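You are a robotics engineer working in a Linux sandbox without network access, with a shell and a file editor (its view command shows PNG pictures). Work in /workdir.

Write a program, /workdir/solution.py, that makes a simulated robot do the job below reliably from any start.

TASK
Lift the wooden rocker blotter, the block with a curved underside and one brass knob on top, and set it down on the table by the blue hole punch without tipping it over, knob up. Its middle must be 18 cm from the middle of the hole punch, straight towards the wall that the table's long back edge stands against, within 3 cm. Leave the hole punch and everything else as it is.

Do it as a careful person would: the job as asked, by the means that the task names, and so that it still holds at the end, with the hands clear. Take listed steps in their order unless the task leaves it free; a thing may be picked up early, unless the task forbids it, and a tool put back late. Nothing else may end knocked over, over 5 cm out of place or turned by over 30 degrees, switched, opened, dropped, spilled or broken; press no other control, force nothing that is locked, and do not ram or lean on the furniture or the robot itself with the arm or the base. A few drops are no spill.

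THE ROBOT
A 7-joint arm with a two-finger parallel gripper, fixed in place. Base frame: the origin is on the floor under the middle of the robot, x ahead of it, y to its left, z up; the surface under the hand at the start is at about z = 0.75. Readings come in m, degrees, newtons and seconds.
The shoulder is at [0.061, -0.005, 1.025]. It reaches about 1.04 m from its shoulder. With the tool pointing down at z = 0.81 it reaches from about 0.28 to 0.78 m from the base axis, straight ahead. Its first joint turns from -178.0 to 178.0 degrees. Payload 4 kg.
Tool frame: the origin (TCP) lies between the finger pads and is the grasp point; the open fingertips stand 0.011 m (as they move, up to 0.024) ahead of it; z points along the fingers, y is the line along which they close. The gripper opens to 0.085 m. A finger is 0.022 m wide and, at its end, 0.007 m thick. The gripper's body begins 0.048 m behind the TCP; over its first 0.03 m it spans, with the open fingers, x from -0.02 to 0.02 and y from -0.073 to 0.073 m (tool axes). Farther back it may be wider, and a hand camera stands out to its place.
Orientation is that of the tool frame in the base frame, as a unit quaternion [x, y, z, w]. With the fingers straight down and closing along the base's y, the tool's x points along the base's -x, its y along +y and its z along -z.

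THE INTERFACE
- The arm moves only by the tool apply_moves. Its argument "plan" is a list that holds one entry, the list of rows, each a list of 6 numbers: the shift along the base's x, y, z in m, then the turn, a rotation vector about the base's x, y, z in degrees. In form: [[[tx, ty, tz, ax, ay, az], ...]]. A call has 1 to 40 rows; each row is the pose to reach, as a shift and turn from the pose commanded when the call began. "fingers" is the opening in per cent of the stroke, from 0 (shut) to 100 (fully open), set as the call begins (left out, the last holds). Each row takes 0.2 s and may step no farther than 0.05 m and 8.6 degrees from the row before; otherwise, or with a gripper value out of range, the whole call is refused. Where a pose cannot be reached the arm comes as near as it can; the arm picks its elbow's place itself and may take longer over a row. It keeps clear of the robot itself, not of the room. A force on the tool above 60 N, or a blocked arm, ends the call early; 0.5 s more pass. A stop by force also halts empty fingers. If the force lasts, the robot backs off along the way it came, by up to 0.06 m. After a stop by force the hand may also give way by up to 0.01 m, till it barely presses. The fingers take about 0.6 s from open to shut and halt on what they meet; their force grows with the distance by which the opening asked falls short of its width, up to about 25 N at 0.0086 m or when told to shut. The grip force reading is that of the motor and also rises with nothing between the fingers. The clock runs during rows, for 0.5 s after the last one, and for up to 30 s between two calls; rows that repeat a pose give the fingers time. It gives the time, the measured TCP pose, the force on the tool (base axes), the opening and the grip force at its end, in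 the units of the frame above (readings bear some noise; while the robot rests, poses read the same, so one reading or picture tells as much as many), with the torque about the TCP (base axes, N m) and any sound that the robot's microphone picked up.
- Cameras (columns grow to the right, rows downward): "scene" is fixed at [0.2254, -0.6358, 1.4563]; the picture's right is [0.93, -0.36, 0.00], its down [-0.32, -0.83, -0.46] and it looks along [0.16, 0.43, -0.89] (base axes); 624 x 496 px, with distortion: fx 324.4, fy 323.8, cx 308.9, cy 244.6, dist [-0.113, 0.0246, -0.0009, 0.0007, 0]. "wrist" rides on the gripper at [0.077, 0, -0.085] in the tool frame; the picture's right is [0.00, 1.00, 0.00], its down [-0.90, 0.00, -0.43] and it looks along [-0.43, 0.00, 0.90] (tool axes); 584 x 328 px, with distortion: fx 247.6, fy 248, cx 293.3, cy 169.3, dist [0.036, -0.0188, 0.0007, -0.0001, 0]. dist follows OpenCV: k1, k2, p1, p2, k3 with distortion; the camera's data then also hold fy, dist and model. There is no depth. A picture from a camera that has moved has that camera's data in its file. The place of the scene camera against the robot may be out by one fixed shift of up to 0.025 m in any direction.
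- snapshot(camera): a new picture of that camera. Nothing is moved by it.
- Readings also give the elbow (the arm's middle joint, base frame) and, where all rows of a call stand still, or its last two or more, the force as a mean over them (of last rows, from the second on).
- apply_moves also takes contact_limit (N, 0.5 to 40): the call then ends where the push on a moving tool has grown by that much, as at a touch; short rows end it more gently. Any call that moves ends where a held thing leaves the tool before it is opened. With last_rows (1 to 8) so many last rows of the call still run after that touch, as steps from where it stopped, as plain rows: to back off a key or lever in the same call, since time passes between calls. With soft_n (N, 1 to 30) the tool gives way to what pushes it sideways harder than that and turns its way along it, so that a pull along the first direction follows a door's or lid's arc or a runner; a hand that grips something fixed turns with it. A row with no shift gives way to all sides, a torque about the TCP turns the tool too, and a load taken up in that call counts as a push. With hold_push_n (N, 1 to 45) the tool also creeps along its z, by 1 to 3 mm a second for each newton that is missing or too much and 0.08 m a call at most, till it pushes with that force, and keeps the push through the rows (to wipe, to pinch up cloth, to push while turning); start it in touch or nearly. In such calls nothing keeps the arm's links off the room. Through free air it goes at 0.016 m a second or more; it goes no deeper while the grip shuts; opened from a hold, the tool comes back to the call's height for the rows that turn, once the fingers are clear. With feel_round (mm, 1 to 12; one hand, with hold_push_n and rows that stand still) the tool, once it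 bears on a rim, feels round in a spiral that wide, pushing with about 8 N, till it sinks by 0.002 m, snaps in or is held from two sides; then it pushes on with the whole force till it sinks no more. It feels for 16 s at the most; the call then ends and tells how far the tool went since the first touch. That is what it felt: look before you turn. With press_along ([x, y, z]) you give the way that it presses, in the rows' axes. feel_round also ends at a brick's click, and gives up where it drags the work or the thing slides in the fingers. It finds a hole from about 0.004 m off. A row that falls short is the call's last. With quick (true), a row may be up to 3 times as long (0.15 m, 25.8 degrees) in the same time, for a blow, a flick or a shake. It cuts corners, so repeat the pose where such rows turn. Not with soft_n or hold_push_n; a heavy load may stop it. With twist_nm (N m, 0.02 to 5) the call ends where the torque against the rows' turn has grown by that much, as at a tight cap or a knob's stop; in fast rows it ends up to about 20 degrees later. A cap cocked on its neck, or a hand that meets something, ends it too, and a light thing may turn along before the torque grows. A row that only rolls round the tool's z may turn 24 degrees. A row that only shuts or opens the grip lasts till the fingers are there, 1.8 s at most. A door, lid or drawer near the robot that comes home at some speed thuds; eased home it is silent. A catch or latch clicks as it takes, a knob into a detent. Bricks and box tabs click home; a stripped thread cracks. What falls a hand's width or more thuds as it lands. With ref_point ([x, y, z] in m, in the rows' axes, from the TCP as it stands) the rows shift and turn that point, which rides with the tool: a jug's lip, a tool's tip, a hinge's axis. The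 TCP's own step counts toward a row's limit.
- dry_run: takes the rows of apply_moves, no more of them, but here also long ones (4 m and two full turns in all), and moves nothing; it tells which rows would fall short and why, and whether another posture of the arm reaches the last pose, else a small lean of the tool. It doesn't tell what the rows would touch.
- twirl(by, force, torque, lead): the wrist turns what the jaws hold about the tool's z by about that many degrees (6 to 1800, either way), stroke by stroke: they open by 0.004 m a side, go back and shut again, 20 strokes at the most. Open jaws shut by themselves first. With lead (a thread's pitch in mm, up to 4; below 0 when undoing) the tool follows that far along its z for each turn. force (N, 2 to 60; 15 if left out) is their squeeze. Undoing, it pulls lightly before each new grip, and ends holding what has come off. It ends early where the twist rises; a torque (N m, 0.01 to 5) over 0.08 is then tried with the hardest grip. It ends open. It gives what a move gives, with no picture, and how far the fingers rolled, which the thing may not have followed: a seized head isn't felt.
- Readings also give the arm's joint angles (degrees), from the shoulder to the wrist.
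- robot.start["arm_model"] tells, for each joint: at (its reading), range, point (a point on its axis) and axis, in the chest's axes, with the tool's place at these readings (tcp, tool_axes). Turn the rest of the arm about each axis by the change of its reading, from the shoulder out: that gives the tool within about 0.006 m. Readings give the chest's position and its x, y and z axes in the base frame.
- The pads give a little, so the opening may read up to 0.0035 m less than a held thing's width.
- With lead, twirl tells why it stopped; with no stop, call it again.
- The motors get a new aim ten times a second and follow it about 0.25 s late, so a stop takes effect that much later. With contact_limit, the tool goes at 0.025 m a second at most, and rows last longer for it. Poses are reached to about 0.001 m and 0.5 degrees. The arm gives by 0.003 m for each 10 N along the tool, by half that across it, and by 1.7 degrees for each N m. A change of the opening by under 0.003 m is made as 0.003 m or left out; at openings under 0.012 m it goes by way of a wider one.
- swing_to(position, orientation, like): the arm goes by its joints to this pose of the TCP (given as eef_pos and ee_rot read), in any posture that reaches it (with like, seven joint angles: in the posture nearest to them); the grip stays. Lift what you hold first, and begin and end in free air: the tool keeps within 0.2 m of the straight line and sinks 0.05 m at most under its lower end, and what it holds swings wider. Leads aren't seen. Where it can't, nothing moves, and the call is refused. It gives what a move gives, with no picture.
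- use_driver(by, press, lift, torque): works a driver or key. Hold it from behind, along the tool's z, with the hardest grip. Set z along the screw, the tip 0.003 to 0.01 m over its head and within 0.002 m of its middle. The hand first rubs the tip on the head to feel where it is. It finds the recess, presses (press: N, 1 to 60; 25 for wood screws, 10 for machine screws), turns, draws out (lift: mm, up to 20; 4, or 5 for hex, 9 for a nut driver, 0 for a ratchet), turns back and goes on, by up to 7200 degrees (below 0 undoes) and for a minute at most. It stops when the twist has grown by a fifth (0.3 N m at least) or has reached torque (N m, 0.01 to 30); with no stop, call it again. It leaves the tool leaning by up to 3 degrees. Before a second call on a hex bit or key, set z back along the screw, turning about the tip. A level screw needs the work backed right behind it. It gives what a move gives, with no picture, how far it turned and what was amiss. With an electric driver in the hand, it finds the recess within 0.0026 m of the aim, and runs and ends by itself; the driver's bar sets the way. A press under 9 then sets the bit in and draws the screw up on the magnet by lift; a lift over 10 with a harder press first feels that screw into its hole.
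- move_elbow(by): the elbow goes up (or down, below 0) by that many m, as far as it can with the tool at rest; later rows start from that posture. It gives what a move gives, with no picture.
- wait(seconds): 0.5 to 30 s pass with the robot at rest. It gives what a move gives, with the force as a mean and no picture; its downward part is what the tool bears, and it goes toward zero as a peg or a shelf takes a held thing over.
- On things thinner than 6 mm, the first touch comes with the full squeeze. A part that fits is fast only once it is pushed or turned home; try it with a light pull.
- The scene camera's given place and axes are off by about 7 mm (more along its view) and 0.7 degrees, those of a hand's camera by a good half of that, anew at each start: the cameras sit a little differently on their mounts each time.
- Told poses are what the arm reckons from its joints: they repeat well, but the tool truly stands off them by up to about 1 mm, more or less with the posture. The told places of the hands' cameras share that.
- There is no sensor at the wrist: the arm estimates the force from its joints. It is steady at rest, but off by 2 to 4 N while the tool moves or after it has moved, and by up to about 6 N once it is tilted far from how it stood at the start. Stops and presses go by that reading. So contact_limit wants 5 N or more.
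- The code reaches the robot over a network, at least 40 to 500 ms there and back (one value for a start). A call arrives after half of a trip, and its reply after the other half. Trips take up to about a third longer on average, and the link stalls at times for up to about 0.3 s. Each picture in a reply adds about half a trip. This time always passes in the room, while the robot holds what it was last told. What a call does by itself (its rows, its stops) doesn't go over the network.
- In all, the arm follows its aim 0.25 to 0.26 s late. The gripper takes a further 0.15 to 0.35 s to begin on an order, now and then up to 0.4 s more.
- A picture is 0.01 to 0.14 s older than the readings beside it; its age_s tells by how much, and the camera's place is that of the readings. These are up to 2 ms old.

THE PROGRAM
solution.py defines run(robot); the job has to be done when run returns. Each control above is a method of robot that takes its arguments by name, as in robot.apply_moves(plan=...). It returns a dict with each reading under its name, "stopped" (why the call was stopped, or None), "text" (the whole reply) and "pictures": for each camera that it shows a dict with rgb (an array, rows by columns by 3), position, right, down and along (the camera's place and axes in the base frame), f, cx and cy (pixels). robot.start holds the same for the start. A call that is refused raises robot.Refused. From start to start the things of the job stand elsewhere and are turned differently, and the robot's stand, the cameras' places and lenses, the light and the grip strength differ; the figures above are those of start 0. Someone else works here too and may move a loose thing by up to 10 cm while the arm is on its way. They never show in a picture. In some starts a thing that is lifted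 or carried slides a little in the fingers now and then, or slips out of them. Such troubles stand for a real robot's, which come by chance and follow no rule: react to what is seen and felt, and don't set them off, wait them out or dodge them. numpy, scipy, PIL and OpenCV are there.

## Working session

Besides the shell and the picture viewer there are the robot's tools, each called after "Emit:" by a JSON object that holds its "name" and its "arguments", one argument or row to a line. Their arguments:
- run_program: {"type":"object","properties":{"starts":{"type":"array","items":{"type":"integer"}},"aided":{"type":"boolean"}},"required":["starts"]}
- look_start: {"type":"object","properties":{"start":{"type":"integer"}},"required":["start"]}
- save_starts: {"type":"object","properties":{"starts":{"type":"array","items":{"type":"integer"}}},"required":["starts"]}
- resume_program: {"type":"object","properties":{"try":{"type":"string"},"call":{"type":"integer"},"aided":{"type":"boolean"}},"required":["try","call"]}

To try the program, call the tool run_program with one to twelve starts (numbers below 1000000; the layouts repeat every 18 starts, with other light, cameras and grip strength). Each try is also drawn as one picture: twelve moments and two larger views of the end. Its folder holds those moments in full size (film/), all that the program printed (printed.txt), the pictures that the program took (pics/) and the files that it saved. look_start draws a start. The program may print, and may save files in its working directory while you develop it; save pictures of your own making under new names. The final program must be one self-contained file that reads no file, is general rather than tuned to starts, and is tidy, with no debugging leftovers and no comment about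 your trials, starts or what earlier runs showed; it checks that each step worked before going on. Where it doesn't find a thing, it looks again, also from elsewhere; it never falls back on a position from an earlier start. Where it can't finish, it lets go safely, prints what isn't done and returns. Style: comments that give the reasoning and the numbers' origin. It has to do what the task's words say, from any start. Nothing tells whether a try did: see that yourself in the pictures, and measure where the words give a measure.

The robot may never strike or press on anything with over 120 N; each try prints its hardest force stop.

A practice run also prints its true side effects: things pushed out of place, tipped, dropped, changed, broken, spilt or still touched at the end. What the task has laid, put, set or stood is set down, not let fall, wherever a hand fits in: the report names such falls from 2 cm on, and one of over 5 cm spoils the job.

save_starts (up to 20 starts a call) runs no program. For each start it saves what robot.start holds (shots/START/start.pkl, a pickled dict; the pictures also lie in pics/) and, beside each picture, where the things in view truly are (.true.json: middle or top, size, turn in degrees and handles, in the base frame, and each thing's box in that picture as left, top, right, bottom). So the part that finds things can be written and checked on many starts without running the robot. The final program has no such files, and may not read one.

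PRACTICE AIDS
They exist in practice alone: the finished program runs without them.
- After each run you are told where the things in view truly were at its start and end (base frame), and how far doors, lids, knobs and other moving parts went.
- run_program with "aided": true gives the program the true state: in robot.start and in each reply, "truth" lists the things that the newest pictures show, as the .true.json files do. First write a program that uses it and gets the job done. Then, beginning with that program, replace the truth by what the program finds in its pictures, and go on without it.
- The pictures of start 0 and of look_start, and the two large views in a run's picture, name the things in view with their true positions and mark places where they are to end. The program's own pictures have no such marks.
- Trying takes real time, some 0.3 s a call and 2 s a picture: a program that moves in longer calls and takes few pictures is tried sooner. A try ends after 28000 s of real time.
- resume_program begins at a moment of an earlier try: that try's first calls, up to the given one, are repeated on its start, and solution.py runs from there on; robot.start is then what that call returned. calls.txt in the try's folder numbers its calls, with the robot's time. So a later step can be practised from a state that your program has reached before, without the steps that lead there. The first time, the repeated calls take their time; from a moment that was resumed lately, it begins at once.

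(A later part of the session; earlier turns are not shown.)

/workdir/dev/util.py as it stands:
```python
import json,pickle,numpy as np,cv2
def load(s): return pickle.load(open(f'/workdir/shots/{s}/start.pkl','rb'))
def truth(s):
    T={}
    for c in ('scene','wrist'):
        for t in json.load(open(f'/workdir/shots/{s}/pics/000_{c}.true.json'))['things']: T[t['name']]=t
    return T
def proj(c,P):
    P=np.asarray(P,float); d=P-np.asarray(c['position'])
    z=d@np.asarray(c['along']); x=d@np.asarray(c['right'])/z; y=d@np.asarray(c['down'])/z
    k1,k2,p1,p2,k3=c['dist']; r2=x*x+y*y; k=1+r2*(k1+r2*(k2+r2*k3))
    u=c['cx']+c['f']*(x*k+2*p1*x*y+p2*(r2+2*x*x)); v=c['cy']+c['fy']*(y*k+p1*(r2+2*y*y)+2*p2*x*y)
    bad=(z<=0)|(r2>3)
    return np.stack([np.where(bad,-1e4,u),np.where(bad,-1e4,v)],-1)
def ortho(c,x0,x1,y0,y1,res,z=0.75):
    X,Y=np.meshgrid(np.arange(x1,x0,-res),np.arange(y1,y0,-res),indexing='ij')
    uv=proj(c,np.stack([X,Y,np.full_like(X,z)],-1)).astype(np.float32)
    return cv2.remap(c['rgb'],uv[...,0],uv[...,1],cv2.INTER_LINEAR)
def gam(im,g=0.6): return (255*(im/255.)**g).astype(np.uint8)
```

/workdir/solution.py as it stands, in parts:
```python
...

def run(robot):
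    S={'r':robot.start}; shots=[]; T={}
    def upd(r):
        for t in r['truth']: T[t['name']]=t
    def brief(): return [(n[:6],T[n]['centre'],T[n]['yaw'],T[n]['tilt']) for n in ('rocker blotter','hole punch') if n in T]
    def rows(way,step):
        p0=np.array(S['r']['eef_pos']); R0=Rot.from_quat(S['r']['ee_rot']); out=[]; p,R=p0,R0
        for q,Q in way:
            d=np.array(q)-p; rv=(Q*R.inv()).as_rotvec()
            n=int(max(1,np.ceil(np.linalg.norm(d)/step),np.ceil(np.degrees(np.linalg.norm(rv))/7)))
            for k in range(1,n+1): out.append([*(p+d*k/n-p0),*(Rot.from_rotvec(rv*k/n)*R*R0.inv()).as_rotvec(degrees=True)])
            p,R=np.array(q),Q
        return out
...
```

Emit:
{"name": "run_program", "arguments": {
  "starts": [8],
  "aided": true
}}

```text
start 8: the program ran to its end; ended at 38 s after 27 calls; force stops 0; side effects: none; picture: runs/004_start8/film.png
truly, at the start (base frame, m): rocker blotter middle [0.539, -0.226, 0.778], turned -90.0 degrees; table top [0.61, -0.308, 0.75], turned -90.0 degrees; hole punch lever middle [0.69, -0.196, 0.818], turned to -0.0 degrees (shut 0.0, open 32.0); star stamp middle [0.793, 0.149, 0.763], turned -70.0 degrees; hole punch middle [0.687, -0.196, 0.773], turned -90.0 degrees; rosette stamp middle [0.833, 0.141, 0.763], turned -125.0 degrees; stamp pad lid middle [0.835, 0.233, 0.758], turned -64.0 degrees; stamp pad middle [0.836, 0.234, 0.757], turned -64.0 degrees
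truly, at the end (base frame, m): rocker blotter middle [0.869, -0.196, 0.778], turned -13.0 degrees; table top [0.61, -0.308, 0.75], turned -90.0 degrees; hole punch lever middle [0.69, -0.196, 0.818], turned to -0.0 degrees (shut 0.0, open 32.0); hole punch middle [0.687, -0.196, 0.773], turned -90.0 degrees; red ink pad lid middle [0.844, -0.445, 0.764], turned to -0.0 degrees (shut 0.0, open 125.0); hinged ink pad middle [0.845, -0.445, 0.756], turned -86.0 degrees; invoice middle [0.655, -0.475, 0.75], its own corners [[0.546, -0.407, 0.75], [0.554, -0.555, 0.75], [0.764, -0.544, 0.75], [0.756, -0.396, 0.75]], 100% lying open; star stamp middle [0.793, 0.149, 0.763], turned -70.0 degrees; rosette stamp middle [0.833, 0.141, 0.763], turned -125.0 degrees
truly, parts that move: hole punch lever turns from 0 (shut) to 32 (open) degrees: -0 at the start, -0 to -0 on the way, -0 at the end; red ink pad lid turns from 0 (shut) to 125 (open) degrees: -0 at the start, -0 to -0 on the way, -0 at the end; phrase stamp wheel turns from 0 (shut) to 270 (open) degrees: 0 at the start, 0 to 0 on the way, 0 at the end; hole punch pins slides from 0 (shut) to 6 (open) mm: -0 at the start, -0 to -0 on the way, -0 at the end; pre-inked stamp top slides from 0 (shut) to 8 (open) mm: -0 at the start, -0 to -0 on the way, -0 at the end; blue ink pad lid turns from 0 (shut) to 125 (open) degrees: -0 at the start, -0 to -0 on the way, -0 at the end; numbering machine knob slides from 0 (shut) to 15 (open) mm: -0 at the start, -0 to -0 on the way, -0 at the end
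7.3 [-6.8, -18.7, 11.9, 109.3, -8.6, 55.9, 22.0]
s1 8.7 [0.4055, -0.2403, 1.1669] 0.0852 0.0 [-0.4, 0.8, -1.8] None [('rocker', [0.539, -0.226, 0.778], -90.0, 0), ('hole p', [0.687, -0.196, 0.773], -90.0, 0)]
s2 10.2 [0.4059, -0.3997, 1.1658] 0.0852 0.1 [-0.1, 1.8, -0.4] None [('rocker', [0.539, -0.226, 0.778], -90.0, 0), ('hole p', [0.687, -0.196, 0.773], -90.0, 0)]
high 13.5 [0.5392, -0.2253, 0.9499] 0.0852 0.1 [0.8, 1.8, -1.6] None [('rocker', [0.539, -0.226, 0.778], -90.0, 0), ('hole p', [0.687, -0.196, 0.773], -90.0, 0)]
hover 14.9 [0.5389, -0.227, 0.8451] 0.0852 0.1 [-0.2, 1.2, 0.5] None [('rocker', [0.539, -0.226, 0.778], -90.0, 0), ('hole p', [0.687, -0.196, 0.773], -90.0, 0)]
down 18.3 [0.5387, -0.2259, 0.7802] 0.0852 0.2 [0.4, 1.5, 0.6] None [('rocker', [0.539, -0.226, 0.778], -90.0, 0), ('hole p', [0.687, -0.196, 0.773], -90.0, 0)]
shut 20.0 [0.5395, -0.2252, 0.7802] 0.058 35.4 [1.2, 1.9, 1.3] None [('rocker', [0.54, -0.226, 0.778], -90.0, 0), ('hole p', [0.687, -0.196, 0.773], -90.0, 0)]
lift 21.3 [0.5385, -0.2261, 0.8197] 0.058 36.3 [0.7, 0.1, -2.7] None [('rocker', [0.539, -0.227, 0.817], -90.0, 1), ('hole p', [0.687, -0.196, 0.773], -90.0, 0)]
carry1 24.0 [0.5959, -0.3525, 0.8194] 0.058 35.5 [0.7, 1.8, -1.0] None [('rocker', [0.596, -0.353, 0.817], -65.0, 1), ('hole p', [0.687, -0.196, 0.773], -90.0, 0)]
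carry2 28.4 [0.8668, -0.1948, 0.8202] 0.058 35.4 [1.2, -0.2, -1.2] None [('rocker', [0.868, -0.195, 0.818], -13.0, 1), ('hole p', [0.687, -0.196, 0.773], -90.0, 0)]
set 30.5 [0.8672, -0.1959, 0.7945] 0.058 35.9 [0.9, 0.6, -1.5] None [('rocker', [0.868, -0.196, 0.792], -13.0, 1), ('hole p', [0.687, -0.196, 0.773], -90.0, 0)]
set 33.0 [0.8678, -0.196, 0.7805] 0.058 35.7 [0.9, 1.8, 3.4] None [('rocker', [0.869, -0.196, 0.778], -13.0, 1), ('hole p', [0.687, -0.196, 0.773], -90.0, 0)]
['t: 33.0', 'eef_pos: [0.8678, -0.196, 0.7805]']
open 34.7 [0.8674, -0.1963, 0.7768] 0.0852 0.1 [1.4, 0.9, 0.0] None [('rocker', [0.869, -0.196, 0.778], -13.0, 0), ('hole p', [0.687, -0.196, 0.773], -90.0, 0)]
back 36.7 [0.8183, -0.1833, 0.8893] 0.0852 0.1 [-1.0, 0.7, -2.3] None [('rocker', [0.869, -0.196, 0.778], -13.0, 0), ('hole p', [0.687, -0.196, 0.773], -90.0, 0)]
check 38.4 [0.7124, -0.1963, 1.0102] 0.0852 0.0 [-0.2, -0.6, -0.2] None [('rocker', [0.869, -0.196, 0.778], -13.0, 0), ('hole p', [0.687, -0.196, 0.773], -90.0, 0)]
ERR [0.002 0.   ]
```

```bash
cd /workdir; python3 - <<'E'
s=open('solution.py').read()
s=s.replace("def run(robot):\n","def run(robot):\n    F=open('log.txt','w')\n    def print(*a): F.write(' '.join(map(str,a))+'\\n'); F.flush()\n")
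open('solution.py','w').write(s)
E
cp solution.py dev/aided1.py
```

```text
(no output)
```

Emit:
{"name": "run_program", "arguments": {
  "starts": [0,1,2,3,4,5,6,7,9,11,12,13],
  "aided": true
}}

```text
start 0: the program ran to its end; ended at 64 s after 41 calls; force stops 0; side effects: none; picture: runs/005_start0/film.png
truly, at the start (base frame, m): rocker blotter middle [0.312, -0.667, 0.778], turned -90.0 degrees; table top [0.56, -0.358, 0.75], turned -90.0 degrees; hole punch lever middle [0.42, -0.276, 0.818], turned to -0.0 degrees (shut 0.0, open 32.0); hole punch middle [0.416, -0.276, 0.773], turned -90.0 degrees
truly, at the end (base frame, m): rocker blotter middle [0.597, -0.276, 0.778], turned -27.0 degrees; table top [0.56, -0.358, 0.75], turned -90.0 degrees; hole punch lever middle [0.42, -0.276, 0.818], turned to -0.0 degrees (shut 0.0, open 32.0); hole punch middle [0.416, -0.276, 0.773], turned -90.0 degrees; invoice middle [0.605, -0.525, 0.75], its own corners [[0.496, -0.457, 0.75], [0.504, -0.604, 0.75], [0.714, -0.593, 0.75], [0.706, -0.446, 0.75]], 100% lying open
truly, parts that move: hole punch lever turns from 0 (shut) to 32 (open) degrees: -0 at the start, -0 to -0 on the way, -0 at the end; phrase stamp wheel turns from 0 (shut) to 270 (open) degrees: 0 at the start, 0 to 0 on the way, 0 at the end; seal press die slides from 0 (shut) to 4 (open) mm: -0 at the start, -0 to -0 on the way, -0 at the end; seal press lever turns from 0 (shut) to 31 (open) degrees: -0 at the start, -0 to -0 on the way, -0 at the end; pre-inked stamp top slides from 0 (shut) to 8 (open) mm: -0 at the start, -0 to -0 on the way, -0 at the end; numbering machine knob slides from 0 (shut) to 15 (open) mm: -0 at the start, -0 to -0 on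 the way, -0 at the end; red ink pad lid turns from 0 (shut) to 125 (open) degrees: -0 at the start, -0 to -0 on the way, -0 at the end; blue ink pad lid turns from 0 (shut) to 125 (open) degrees: -0 at the start, -0 to -0 on the way, -0 at the end

start 1: the program ran to its end; ended at 42 s after 27 calls; force stops 0; side effects: none; picture: runs/005_start1/film.png
truly, at the start (base frame, m): rocker blotter middle [0.38, -0.497, 0.778], turned -90.0 degrees; table top [0.66, -0.358, 0.75], turned -90.0 degrees; hole punch lever middle [0.473, -0.091, 0.818], turned to -0.0 degrees (shut 0.0, open 32.0); hole punch middle [0.469, -0.091, 0.773], turned -90.0 degrees
truly, at the end (base frame, m): rocker blotter middle [0.65, -0.09, 0.778], turned -9.0 degrees; table top [0.66, -0.358, 0.75], turned -90.0 degrees; hole punch lever middle [0.473, -0.091, 0.818], turned to -0.0 degrees (shut 0.0, open 32.0); hole punch middle [0.469, -0.091, 0.773], turned -90.0 degrees
truly, parts that move: hole punch lever turns from 0 (shut) to 32 (open) degrees: -0 at the start, -0 to -0 on the way, -0 at the end; phrase stamp wheel turns from 0 (shut) to 270 (open) degrees: 0 at the start, 0 to 0 on the way, 0 at the end; red ink pad lid turns from 0 (shut) to 125 (open) degrees: -0 at the start, -0 to -0 on the way, -0 at the end

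start 2: the program ran to its end; ended at 39 s after 29 calls; force stops 0; side effects: none; picture: runs/005_start2/film.png
truly, at the start (base frame, m): rocker blotter middle [0.402, -0.392, 0.778], turned -90.0 degrees; table top [0.66, -0.408, 0.75], turned -90.0 degrees
truly, at the end (base frame, m): rocker blotter middle [0.705, -0.207, 0.778], turned -18.0 degrees; table top [0.66, -0.408, 0.75], turned -90.0 degrees; hole punch lever middle [0.529, -0.208, 0.818], turned to -0.0 degrees (shut 0.0, open 32.0); hole punch middle [0.526, -0.208, 0.773], turned -90.0 degrees
truly, parts that move: hole punch lever turns from 0 (shut) to 32 (open) degrees: -0 at the start, -0 to -0 on the way, -0 at the end; red ink pad lid turns from 0 (shut) to 125 (open) degrees: -0 at the start, -0 to -0 on the way, -0 at the end; phrase stamp wheel turns from 0 (shut) to 270 (open) degrees: 0 at the start, 0 to 0 on the way, 0 at the end; pre-inked stamp top slides from 0 (shut) to 8 (open) mm: -0 at the start, -0 to -0 on the way, -0 at the end; blue ink pad lid turns from 0 (shut) to 125 (open) degrees: -0 at the start, -0 to -0 on the way, -0 at the end

start 3: the program crashed; ended at 11 s after 6 calls; force stops 0; side effects: none; picture: runs/005_start3/film.png
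truly, at the start (base frame, m): rocker blotter middle [0.408, -0.313, 0.778], turned -90.0 degrees; table top [0.61, -0.358, 0.75], turned -90.0 degrees
truly, at the end (base frame, m): rocker blotter middle [0.408, -0.313, 0.778], turned -90.0 degrees; table top [0.61, -0.358, 0.75], turned -90.0 degrees
truly, parts that move: hole punch lever turns from 0 (shut) to 32 (open) degrees: -0 at the start, -0 to -0 on the way, -0 at the end
Traceback (most recent call last):
  File "solution.py", line 41, in run
    g=P()+[0.18,0,0]; g[2]=0.78
      ~^^
  File "solution.py", line 39, in <lambda>
    B=lambda: np.array(T['rocker blotter']['centre']); P=lambda: np.array(T['hole punch']['centre'])
                                                                          ~^^^^^^^^^^^^^^
KeyError: 'hole punch'

start 4: the program ran to its end; ended at 43 s after 27 calls; force stops 0; side effects: none; picture: runs/005_start4/film.png
truly, at the start (base frame, m): rocker blotter middle [0.417, -0.489, 0.778], turned -90.0 degrees; table top [0.61, -0.308, 0.75], turned -90.0 degrees; hole punch lever middle [0.49, -0.153, 0.818], turned to -0.0 degrees (shut 0.0, open 32.0)
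truly, at the end (base frame, m): rocker blotter middle [0.667, -0.153, 0.778], turned -14.0 degrees; table top [0.61, -0.308, 0.75], turned -90.0 degrees; hole punch lever middle [0.49, -0.153, 0.818], turned to -0.0 degrees (shut 0.0, open 32.0); hole punch middle [0.486, -0.153, 0.773], turned -90.0 degrees; invoice middle [0.655, -0.475, 0.75], its own corners [[0.546, -0.407, 0.75], [0.554, -0.554, 0.75], [0.764, -0.543, 0.75], [0.756, -0.396, 0.75]], 100% lying open
truly, parts that move: hole punch lever turns from 0 (shut) to 32 (open) degrees: -0 at the start, -0 to -0 on the way, -0 at the end; phrase stamp wheel turns from 0 (shut) to 270 (open) degrees: 0 at the start, 0 to 0 on the way, 0 at the end; pre-inked stamp top slides from 0 (shut) to 8 (open) mm: -0 at the start, -0 to -0 on the way, -0 at the end; red ink pad lid turns from 0 (shut) to 125 (open) degrees: -0 at the start, -0 to -0 on the way, -0 at the end

start 5: the program ran to its end; ended at 68 s after 53 calls; force stops 0; side effects: none; picture: runs/005_start5/film.png
truly, at the start (base frame, m): rocker blotter middle [0.36, -0.282, 0.778], turned -90.0 degrees; table top [0.61, -0.308, 0.75], turned -90.0 degrees; hole punch lever middle [0.584, 0.041, 0.818], turned to -0.0 degrees (shut 0.0, open 32.0); hole punch middle [0.58, 0.041, 0.773], turned -90.0 degrees; star stamp middle [0.793, 0.149, 0.763], turned -70.0 degrees; rosette stamp middle [0.833, 0.141, 0.763], turned -125.0 degrees; stamp pad lid middle [0.835, 0.233, 0.758], turned -64.0 degrees; stamp pad middle [0.836, 0.234, 0.757], turned -64.0 degrees
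truly, at the end (base frame, m): rocker blotter middle [0.76, 0.042, 0.778], turned 4.0 degrees; table top [0.61, -0.308, 0.75], turned -90.0 degrees; hole punch lever middle [0.584, 0.041, 0.818], turned to -0.0 degrees (shut 0.0, open 32.0); hole punch middle [0.58, 0.041, 0.773], turned -90.0 degrees; star stamp middle [0.793, 0.149, 0.763], turned -70.0 degrees; rosette stamp middle [0.833, 0.141, 0.763], turned -125.0 degrees; stamp pad lid middle [0.835, 0.233, 0.758], turned -64.0 degrees; stamp pad middle [0.836, 0.234, 0.757], turned -64.0 degrees
truly, parts that move: hole punch lever turns from 0 (shut) to 32 (open) degrees: -0 at the start, -0 to -0 on the way, -0 at the end; red ink pad lid turns from 0 (shut) to 125 (open) degrees: -0 at the start, -0 to -0 on the way, -0 at the end

start 6: the program ran to its end; ended at 74 s after 60 calls; force stops 0; side effects: none; picture: runs/005_start6/film.png
truly, at the start (base frame, m): rocker blotter middle [0.406, -0.491, 0.778], turned -90.0 degrees; table top [0.61, -0.358, 0.75], turned -90.0 degrees; hole punch lever middle [0.617, -0.093, 0.818], turned to -0.0 degrees (shut 0.0, open 32.0); hole punch middle [0.613, -0.093, 0.773], turned -90.0 degrees; star stamp middle [0.793, 0.099, 0.763], turned -70.0 degrees; rosette stamp middle [0.833, 0.091, 0.763], turned -125.0 degrees
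truly, at the end (base frame, m): rocker blotter middle [0.765, -0.185, 0.778], turned -35.0 degrees; table top [0.61, -0.358, 0.75], turned -90.0 degrees; hole punch lever middle [0.617, -0.093, 0.818], turned to -0.0 degrees (shut 0.0, open 32.0); hole punch middle [0.613, -0.093, 0.773], turned -90.0 degrees; rosette stamp middle [0.833, 0.091, 0.763], turned -125.0 degrees; star stamp middle [0.793, 0.099, 0.763], turned -70.0 degrees; red ink pad lid middle [0.844, -0.495, 0.764], turned to -0.0 degrees (shut 0.0, open 125.0); hinged ink pad middle [0.845, -0.495, 0.756], turned -86.0 degrees; invoice middle [0.655, -0.525, 0.75], its own corners [[0.546, -0.457, 0.75], [0.554, -0.605, 0.75], [0.764, -0.594, 0.75], [0.756, -0.446, 0.75]], 100% lying open; stamp pad lid middle [0.835, 0.183, 0.758], turned -64.0 degrees; stamp pad middle [0.836, 0.184, 0.757], turned -64.0 degrees
truly, parts that move: hole punch lever turns from 0 (shut) to 32 (open) degrees: -0 at the start, -0 to -0 on the way, -0 at the end; phrase stamp wheel turns from 0 (shut) to 270 (open) degrees: 0 at the start, 0 to 0 on the way, 0 at the end; pre-inked stamp top slides from 0 (shut) to 8 (open) mm: -0 at the start, -0 to -0 on the way, -0 at the end; red ink pad lid turns from 0 (shut) to 125 (open) degrees: -0 at the start, -0 to -0 on the way, -0 at the end; numbering machine knob slides from 0 (shut) to 15 (open) mm: -0 at the start, -0 to -0 on the way, -0 at the end; blue ink pad lid turns from 0 (shut) to 125 (open) degrees: -0 at the start, -0 to -0 on the way, -0 at the end

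start 7: the program ran to its end; ended at 66 s after 57 calls; force stops 0; side effects: none; picture: runs/005_start7/film.png
truly, at the start (base frame, m): rocker blotter middle [0.289, -0.554, 0.778], turned -90.0 degrees; table top [0.61, -0.408, 0.75], turned -90.0 degrees; hole punch lever middle [0.452, -0.103, 0.818], turned to -0.0 degrees (shut 0.0, open 32.0)
truly, at the end (base frame, m): rocker blotter middle [0.627, -0.102, 0.778], turned -10.0 degrees; table top [0.61, -0.408, 0.75], turned -90.0 degrees; hole punch lever middle [0.452, -0.103, 0.818], turned to -0.0 degrees (shut 0.0, open 32.0); hole punch middle [0.448, -0.103, 0.773], turned -90.0 degrees; star stamp middle [0.793, 0.049, 0.763], turned -70.0 degrees
truly, parts that move: hole punch lever turns from 0 (shut) to 32 (open) degrees: -0 at the start, -0 to -0 on the way, -0 at the end; phrase stamp wheel turns from 0 (shut) to 270 (open) degrees: 0 at the start, 0 to 0 on the way, 0 at the end; pre-inked stamp top slides from 0 (shut) to 8 (open) mm: -0 at the start, -0 to -0 on the way, -0 at the end; red ink pad lid turns from 0 (shut) to 125 (open) degrees: -0 at the start, -0 to -0 on the way, -0 at the end

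start 9: the program ran to its end; ended at 49 s after 27 calls; force stops 0; side effects: none; picture: runs/005_start9/film.png
truly, at the start (base frame, m): rocker blotter middle [0.428, -0.609, 0.778], turned -90.0 degrees; hole punch lever middle [0.537, -0.317, 0.818], turned to -0.0 degrees (shut 0.0, open 32.0); hole punch middle [0.534, -0.317, 0.773], turned -90.0 degrees; invoice middle [0.605, -0.525, 0.75], its own corners [[0.496, -0.457, 0.75], [0.504, -0.604, 0.75], [0.714, -0.594, 0.75], [0.706, -0.446, 0.75]], 100% lying open
truly, at the end (base frame, m): rocker blotter middle [0.714, -0.317, 0.778], turned -26.0 degrees; hole punch lever middle [0.537, -0.317, 0.818], turned to -0.0 degrees (shut 0.0, open 32.0); hole punch middle [0.534, -0.317, 0.773], turned -90.0 degrees; invoice middle [0.605, -0.525, 0.75], its own corners [[0.496, -0.457, 0.75], [0.504, -0.604, 0.75], [0.714, -0.594, 0.75], [0.706, -0.446, 0.75]], 100% lying open; red ink pad lid middle [0.794, -0.495, 0.764], turned to -0.0 degrees (shut 0.0, open 125.0); hinged ink pad middle [0.795, -0.495, 0.756], turned -86.0 degrees; phrase stamp middle [0.63, -0.685, 0.794], turned -95.0 degrees
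truly, parts that move: hole punch lever turns from 0 (shut) to 32 (open) degrees: -0 at the start, -0 to -0 on the way, -0 at the end; phrase stamp wheel turns from 0 (shut) to 270 (open) degrees: 0 at the start, 0 to 0 on the way, 0 at the end; pre-inked stamp top slides from 0 (shut) to 8 (open) mm: -0 at the start, -0 to -0 on the way, -0 at the end; numbering machine knob slides from 0 (shut) to 15 (open) mm: -0 at the start, -0 to -0 on the way, -0 at the end; seal press die slides from 0 (shut) to 4 (open) mm: -0 at the start, -0 to -0 on the way, -0 at the end; seal press lever turns from 0 (shut) to 31 (open) degrees: -0 at the start, -0 to -0 on the way, -0 at the end; red ink pad lid turns from 0 (shut) to 125 (open) degrees: -0 at the start, -0 to -0 on the way, -0 at the end; blue ink pad lid turns from 0 (shut) to 125 (open) degrees: -0 at the start, -0 to -0 on the way, -0 at the end

start 11: the program ran to its end; ended at 36 s after 27 calls; force stops 0; side effects: none; picture: runs/005_start11/film.png
truly, at the start (base frame, m): rocker blotter middle [0.565, -0.444, 0.778], turned -90.0 degrees; table top [0.66, -0.358, 0.75], turned -90.0 degrees; hole punch lever middle [0.594, -0.288, 0.818], turned to -0.0 degrees (shut 0.0, open 32.0); hole punch middle [0.591, -0.288, 0.773], turned -90.0 degrees
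truly, at the end (base frame, m): rocker blotter middle [0.771, -0.288, 0.778], turned -22.0 degrees; table top [0.66, -0.358, 0.75], turned -90.0 degrees; hole punch lever middle [0.594, -0.288, 0.818], turned to -0.0 degrees (shut 0.0, open 32.0); hole punch middle [0.591, -0.288, 0.773], turned -90.0 degrees; invoice middle [0.705, -0.525, 0.75], its own corners [[0.596, -0.457, 0.75], [0.604, -0.605, 0.75], [0.814, -0.594, 0.75], [0.806, -0.446, 0.75]], 100% lying open; red ink pad lid middle [0.894, -0.495, 0.764], turned to -0.0 degrees (shut 0.0, open 125.0); hinged ink pad middle [0.895, -0.495, 0.756], turned -86.0 degrees
truly, parts that move: hole punch lever turns from 0 (shut) to 32 (open) degrees: -0 at the start, -0 to -0 on the way, -0 at the end; phrase stamp wheel turns from 0 (shut) to 270 (open) degrees: 0 at the start, 0 to 0 on the way, 0 at the end; pre-inked stamp top slides from 0 (shut) to 8 (open) mm: -0 at the start, -0 to -0 on the way, -0 at the end; red ink pad lid turns from 0 (shut) to 125 (open) degrees: -0 at the start, -0 to -0 on the way, -0 at the end; numbering machine knob slides from 0 (shut) to 15 (open) mm: -0 at the start, -0 to -0 on the way, -0 at the end; blue ink pad lid turns from 0 (shut) to 125 (open) degrees: -0 at the start, -0 to -0 on the way, -0 at the end

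start 12: the program crashed; ended at 12 s after 6 calls; force stops 0; side effects: none; picture: runs/005_start12/film.png
truly, at the start (base frame, m): rocker blotter middle [0.382, -0.477, 0.778], turned -90.0 degrees; table top [0.66, -0.358, 0.75], turned -90.0 degrees
truly, at the end (base frame, m): rocker blotter middle [0.382, -0.477, 0.778], turned -90.0 degrees; table top [0.66, -0.358, 0.75], turned -90.0 degrees
truly, parts that move: hole punch lever turns from 0 (shut) to 32 (open) degrees: -0 at the start, -0 to -0 on the way, -0 at the end
Traceback (most recent call last):
  File "solution.py", line 41, in run
    g=P()+[0.18,0,0]; g[2]=0.78
      ~^^
  File "solution.py", line 39, in <lambda>
    B=lambda: np.array(T['rocker blotter']['centre']); P=lambda: np.array(T['hole punch']['centre'])
                                                                          ~^^^^^^^^^^^^^^
KeyError: 'hole punch'

start 13: the program ran to its end; ended at 47 s after 27 calls; force stops 0; side effects: none; picture: runs/005_start13/film.png
truly, at the start (base frame, m): rocker blotter middle [0.333, -0.442, 0.778], turned -90.0 degrees; table top [0.56, -0.358, 0.75], turned -90.0 degrees; hole punch lever middle [0.437, -0.223, 0.818], turned to -0.0 degrees (shut 0.0, open 32.0); hole punch middle [0.434, -0.223, 0.773], turned -90.0 degrees
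truly, at the end (base frame, m): rocker blotter middle [0.615, -0.223, 0.778], turned -22.0 degrees; table top [0.56, -0.358, 0.75], turned -90.0 degrees; hole punch lever middle [0.437, -0.223, 0.818], turned to -0.0 degrees (shut 0.0, open 32.0); hole punch middle [0.434, -0.223, 0.773], turned -90.0 degrees; invoice middle [0.605, -0.525, 0.75], its own corners [[0.496, -0.457, 0.75], [0.504, -0.604, 0.75], [0.714, -0.594, 0.75], [0.706, -0.446, 0.75]], 100% lying open
truly, parts that move: hole punch lever turns from 0 (shut) to 32 (open) degrees: -0 at the start, -0 to -0 on the way, -0 at the end; phrase stamp wheel turns from 0 (shut) to 270 (open) degrees: 0 at the start, 0 to 0 on the way, 0 at the end; red ink pad lid turns from 0 (shut) to 125 (open) degrees: -0 at the start, -0 to -0 on the way, -0 at the end; pre-inked stamp top slides from 0 (shut) to 8 (open) mm: -0 at the start, -0 to -0 on the way, -0 at the end; blue ink pad lid turns from 0 (shut) to 125 (open) degrees: -0 at the start, -0 to -0 on the way, -0 at the end
```

```bash
cd /workdir; for s in 0 2 5 6 7; do echo == $s; grep -E "^(hover|down|shut|lift|carry|up|ERR|LOST|set )" runs/005_start$s/log.txt | grep -vE "^(LOST|up)" | sed -E "s/\('hole p.*//; s/\[\('rocker', //; s/, / /g" | awk '{$9=$10=$8=""; print}' | cut -c1-135 | grep -vE "^(shut|set)"; done; grep -A3 LOST runs/005_start6/log.txt | head -5; for s in 0 1 2 4 5 6 7 9 11 13; do grep -oE "hole p', \[[^]]*\]" runs/005_start$s/log.txt | sort -u | wc -l; done | xargs
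```

```text
== 0
hover 19.9 [0.3128 -0.6666 0.8453] 0.0851 0.1    None [0.312 -0.667 0.778] -90.0 0)
down 24.6 [0.3111 -0.6674 0.7791] 0.0851 0.0    None [0.312 -0.667 0.778] -90.0 0)
lift 28.3 [0.3112 -0.6663 0.8197] 0.0581 24.7    None [0.312 -0.666 0.812] -90.0 2)
carry1 31.3 [0.4275 -0.5356 0.8193] 0.0 18.1    stopped in row 8: the held thing left the tool; the commanded pose is now the measured 
hover 38.0 [0.4074 -0.5796 0.8453] 0.0851 0.0    None [0.407 -0.58 0.778] -80.0 0)
down 42.1 [0.4066 -0.5803 0.7803] 0.0851 0.1    None [0.407 -0.58 0.778] -80.0 0)
lift 46.3 [0.4067 -0.5808 0.8185] 0.0578 24.7    None [0.407 -0.581 0.817] -80.0 1)
carry1 50.2 [0.576 -0.3573 0.8208] 0.0578 25.0    None [0.576 -0.357 0.819] -39.0 1)
carry2 52.4 [0.5962 -0.2757 0.8199] 0.0578 24.6    None [0.596 -0.275 0.818] -27.0 1)
ERR [0.001 0. ]      
== 2
hover 15.1 [0.4017 -0.3921 0.8448] 0.0853 0.1    None [0.364 -0.457 0.778] -88.0 1)
hover 16.4 [0.3649 -0.4574 0.8451] 0.0853 0.1    None [0.363 -0.457 0.778] -88.0 0)
down 19.8 [0.3636 -0.4583 0.7803] 0.0853 0.1    None [0.363 -0.457 0.778] -88.0 0)
lift 23.0 [0.3642 -0.4577 0.8199] 0.0575 43.4    None [0.364 -0.457 0.817] -88.0 1)
carry1 26.6 [0.6421 -0.3458 0.8197] 0.0575 43.5    None [0.641 -0.345 0.817] -42.0 1)
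carry2 29.2 [0.7049 -0.2084 0.8203] 0.0575 43.5    None [0.704 -0.208 0.818] -18.0 1)
ERR [-0.001 0.001]       
== 5
hover 16.7 [0.3596 -0.2823 0.8447] 0.0853 0.1    None [0.36 -0.282 0.778] -90.0 0)
down 20.3 [0.3606 -0.2826 0.7801] 0.0853 0.0    None [0.36 -0.282 0.778] -90.0 0)
lift 23.7 [0.3595 -0.2815 0.8192] 0.0575 24.7    None [0.36 -0.282 0.816] -90.0 0)
carry1 27.3 [0.5724 -0.1681 0.8229] 0.0232 24.7    stopped in row 10: the held thing left the tool; the commanded pose is now the measu
hover 32.6 [0.5712 -0.1642 0.8443] 0.0848 0.0    None [0.571 -0.164 0.778] -59.0 0)
down 36.1 [0.5708 -0.164 0.7804] 0.0848 0.0    None [0.571 -0.164 0.778] -59.0 0)
lift 39.9 [0.5713 -0.1641 0.8199] 0.0448 2.1    stopped in row 4: the held thing left the tool; the commanded pose is now the measured 
hover 45.2 [0.5812 -0.1772 0.8451] 0.0853 0.0    None [0.581 -0.177 0.778] -58.0 0)
down 49.0 [0.5808 -0.1763 0.7794] 0.0853 0.0    None [0.581 -0.177 0.778] -58.0 0)
lift 52.1 [0.5806 -0.1767 0.8193] 0.0581 24.3    None [0.581 -0.176 0.816] -58.0 1)
carry1 54.8 [0.7186 -0.0739 0.8193] 0.0581 24.7    None [0.719 -0.073 0.816] -22.0 1)
carry2 57.0 [0.7601 0.0407 0.8201] 0.0581 24.7    None [0.76 0.041 0.817] 4.0 1)
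ERR [5.55111512e-17 1.00000000e-03]       
== 6
hover 18.4 [0.4065 -0.4912 0.8456] 0.0851 0.0    None [0.406 -0.491 0.778] -90.0 0)
down 21.9 [0.4058 -0.4902 0.7797] 0.0851 0.0    None [0.406 -0.491 0.778] -90.0 0)
lift 25.2 [0.4065 -0.4912 0.8201] 0.0581 40.6    None [0.407 -0.491 0.817] -90.0 1)
carry1 27.4 [0.476 -0.4342 0.8187] 0.0 32.4    stopped in row 4: the held thing left the tool; the commanded pose is now the measured o
hover 32.9 [0.4831 -0.4595 0.845] 0.0847 0.0    None [0.482 -0.46 0.778] -95.0 0)
down 37.2 [0.4813 -0.4604 0.7801] 0.0847 0.0    None [0.482 -0.46 0.778] -95.0 0)
lift 40.1 [0.4809 -0.4605 0.82] 0.0581 40.9    None [0.481 -0.461 0.818] -95.0 1)
carry1 42.3 [0.595 -0.3555 0.8196] 0.0352 2.5    stopped in row 7: the held thing left the tool; the commanded pose is now the measured
hover 48.7 [0.5625 -0.402 0.8452] 0.0851 0.0    None [0.563 -0.402 0.778] -79.0 0)
down 52.3 [0.5626 -0.4023 0.7798] 0.0851 0.1    None [0.563 -0.402 0.778] -79.0 0)
lift 56.4 [0.5649 -0.4038 0.8273] 0.0 30.7    stopped in row 4: the held thing left the tool; the commanded pose is now the measured on
hover 61.1 [0.5665 -0.4141 0.8452] 0.0847 0.1    None [0.567 -0.414 0.778] -81.0 0)
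down 64.7 [0.5675 -0.4141 0.78] 0.0847 0.0    None [0.567 -0.414 0.778] -81.0 0)
lift 68.1 [0.5662 -0.4142 0.8201] 0.0577 41.1    None [0.567 -0.414 0.818] -81.0 0)
carry1 72.0 [0.765 -0.1886 0.8202] 0.0237 40.9    stopped in row 13: the held thing left the tool; the commanded pose is now the measur
== 7
hover 16.7 [0.289 -0.5549 0.8458] 0.0853 0.1    None [0.324 -0.628 0.778] -97.0 0)
hover 18.0 [0.3238 -0.628 0.8447] 0.0853 0.0    None [0.324 -0.628 0.778] -97.0 0)
down 21.2 [0.3246 -0.6281 0.7798] 0.0853 0.0    None [0.324 -0.628 0.778] -97.0 0)
lift 24.4 [0.3244 -0.6276 0.8208] 0.0467 0.0    stopped in row 4: the held thing left the tool; the commanded pose is now the measured 
carry1 26.0 [0.3507 -0.5847 0.8277] 0.0 24.3    stopped in row 3: the held thing left the tool; the commanded pose is now the measured 
hover 30.1 [0.3481 -0.6011 0.8455] 0.0853 0.1    None [0.348 -0.601 0.778] -92.0 0)
down 33.5 [0.3483 -0.6008 0.7796] 0.0853 0.0    None [0.348 -0.601 0.778] -92.0 0)
lift 36.3 [0.3473 -0.6014 0.8197] 0.0575 30.7    None [0.348 -0.602 0.817] -92.0 0)
carry1 38.0 [0.4007 -0.516 0.8203] 0.0035 0.1    stopped in row 5: the held thing left the tool; the commanded pose is now the measured
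hover 42.8 [0.3719 -0.5755 0.8454] 0.0848 0.0    None [0.372 -0.576 0.778] -95.0 0)
down 47.0 [0.3725 -0.5755 0.78] 0.0848 0.0    None [0.372 -0.576 0.778] -95.0 0)
lift 49.7 [0.3722 -0.5752 0.8192] 0.0575 30.4    None [0.372 -0.575 0.816] -95.0 1)
carry1 54.5 [0.6149 -0.1713 0.8199] 0.0575 30.9    None [0.615 -0.171 0.817] -21.0 1)
carry2 56.2 [0.6273 -0.1031 0.8203] 0.0575 31.0    None [0.627 -0.103 0.817] -11.0 1)
ERR [-0.001 0.001]       
LOST t: 27.4
eef_pos: [0.476, -0.4342, 0.8187]
ee_rot: [0.781, -0.619, 0.068, 0.055]
force: [1.0, 1.0, -0.5]
--
1 1 1 1 1 1 1 1 1 1
```

```bash
cd /workdir/dev; cat > b.py <<'E'
from util import *
S=pickle.load(open('../runs/005_start0/shots.pkl','rb'))
print([s['tag'] for s in S])
ims=[]
for s in [S[i] for i in (0,1,2,4,5,6,8,12,-1)]:
    m=s['cam']['rgb'][:,:,::-1].copy(); m=cv2.resize(m,(584,328)); cv2.putText(m,s['tag'],(5,25),0,0.9,(0,255,255),2); ims.append(m)
cv2.imwrite('o.png',np.vstack([np.hstack(ims[i*3:i*3+3]) for i in range(3)]))
E
python3 b.py
```

```text
['s0', 's1', 's2', 'high', 'hover', 'down', 'held', 'scene', 'held', 'lost', 'high', 'hover', 'down', 'held', 'scene', 'held', 'held', 'scene', 'check']
```

View /workdir/dev/o.png

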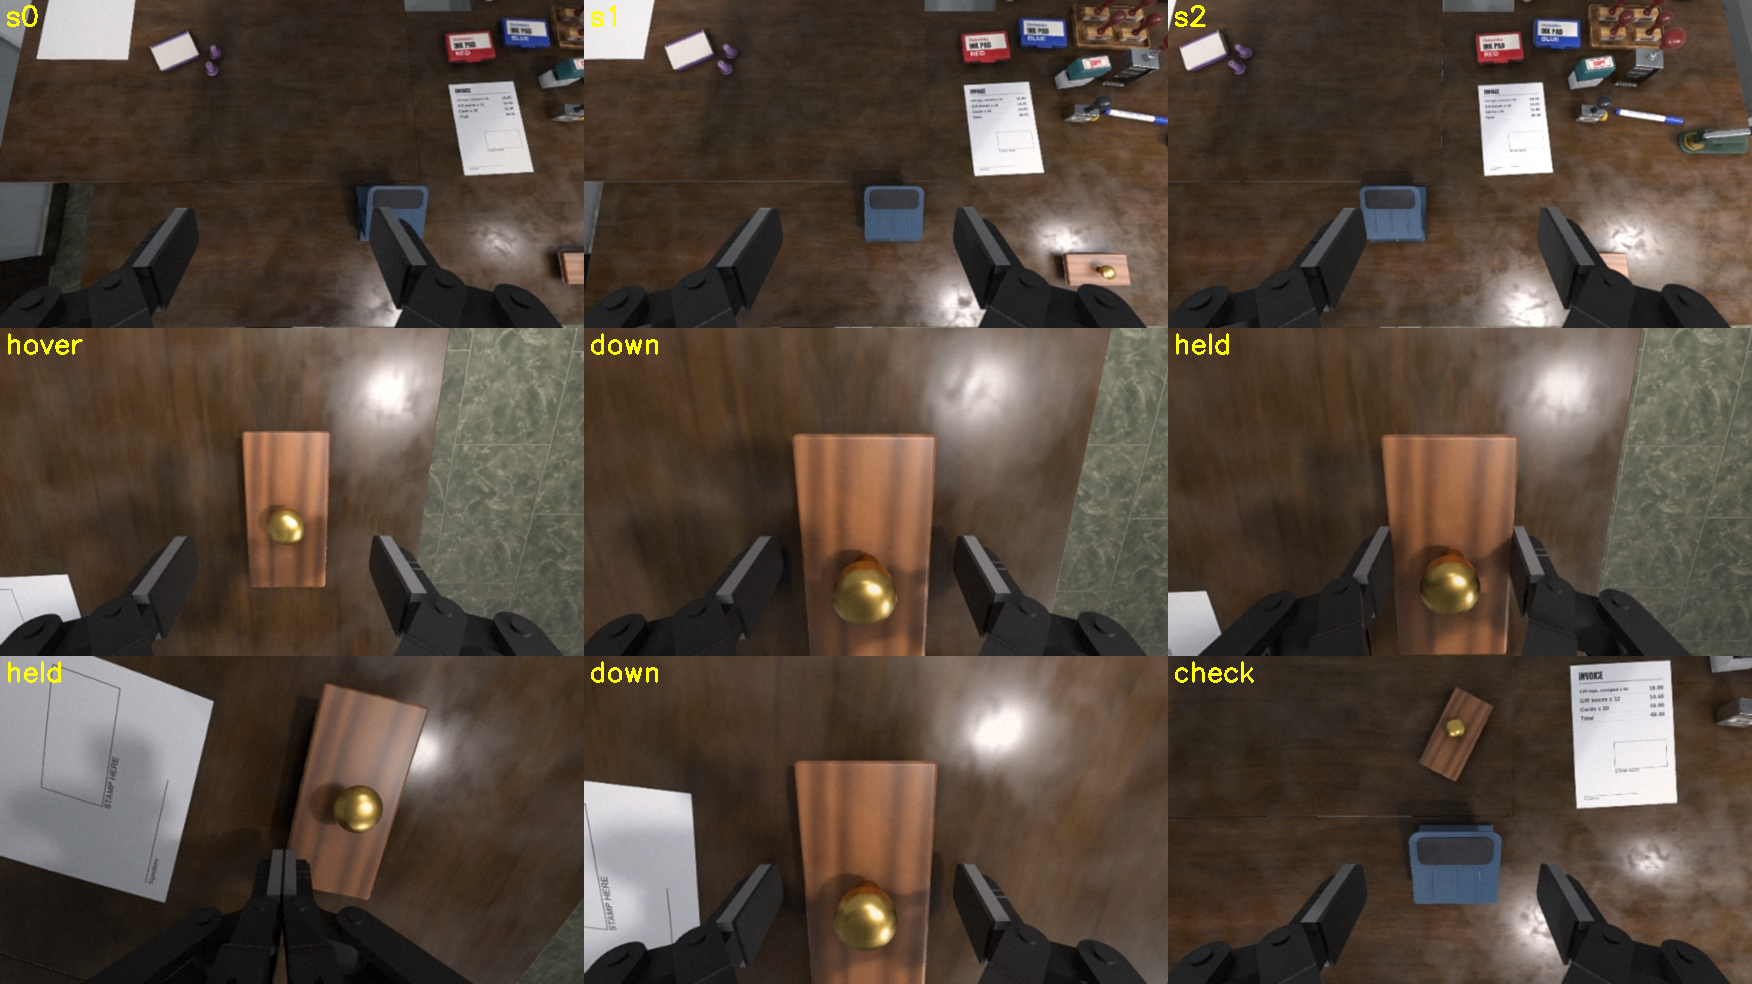

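```bash
cd /workdir/dev; cat > d.py <<'E'
from util import *
import glob
A=[];B=[];B2=[]
for f in glob.glob('../runs/00[45]*/shots.pkl'):
    for s in pickle.load(open(f,'rb')):
        c=s['cam']
        if s['tag']=='check':
            p=np.array(s['truth']['hole punch']['centre'])
            X,Y=np.meshgrid(np.arange(0.08,-0.08,-0.0004),np.arange(0.08,-0.08,-0.0004),indexing='ij')
            uv=proj(c,np.stack([p[0]+X,p[1]+Y,0.75+0.0665+0.425*X],-1)).astype(np.float32)
            A.append(cv2.remap(c['rgb'],uv[...,0],uv[...,1],1))
        if s['tag'] in('hover','high'):
            t=s['truth']['rocker blotter']; p=t['centre']; a=np.radians(t['yaw'])
            if np.linalg.norm(np.array(s['pos'][:2])-p[:2])>0.005: continue
            X,Y=np.meshgrid(np.arange(0.08,-0.08,-0.0004),np.arange(0.08,-0.08,-0.0004),indexing='ij')
            uv=proj(c,np.stack([p[0]+X*np.cos(a)-Y*np.sin(a),p[1]+X*np.sin(a)+Y*np.cos(a),0.775+0*X],-1)).astype(np.float32)
            (B if s['tag']=='hover' else B2).append(cv2.remap(c['rgb'],uv[...,0],uv[...,1],1))
o=[]
for L in (A,B,B2):
    m=gam(np.median(L,0))[:,:,::-1].copy()
    for k in range(0,400,25): m[k,::5]=255; m[::5,k]=255
    o.append(m)
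cv2.imwrite('o.png',np.hstack(o))
E
python3 d.py
```

```text
(no output)
```

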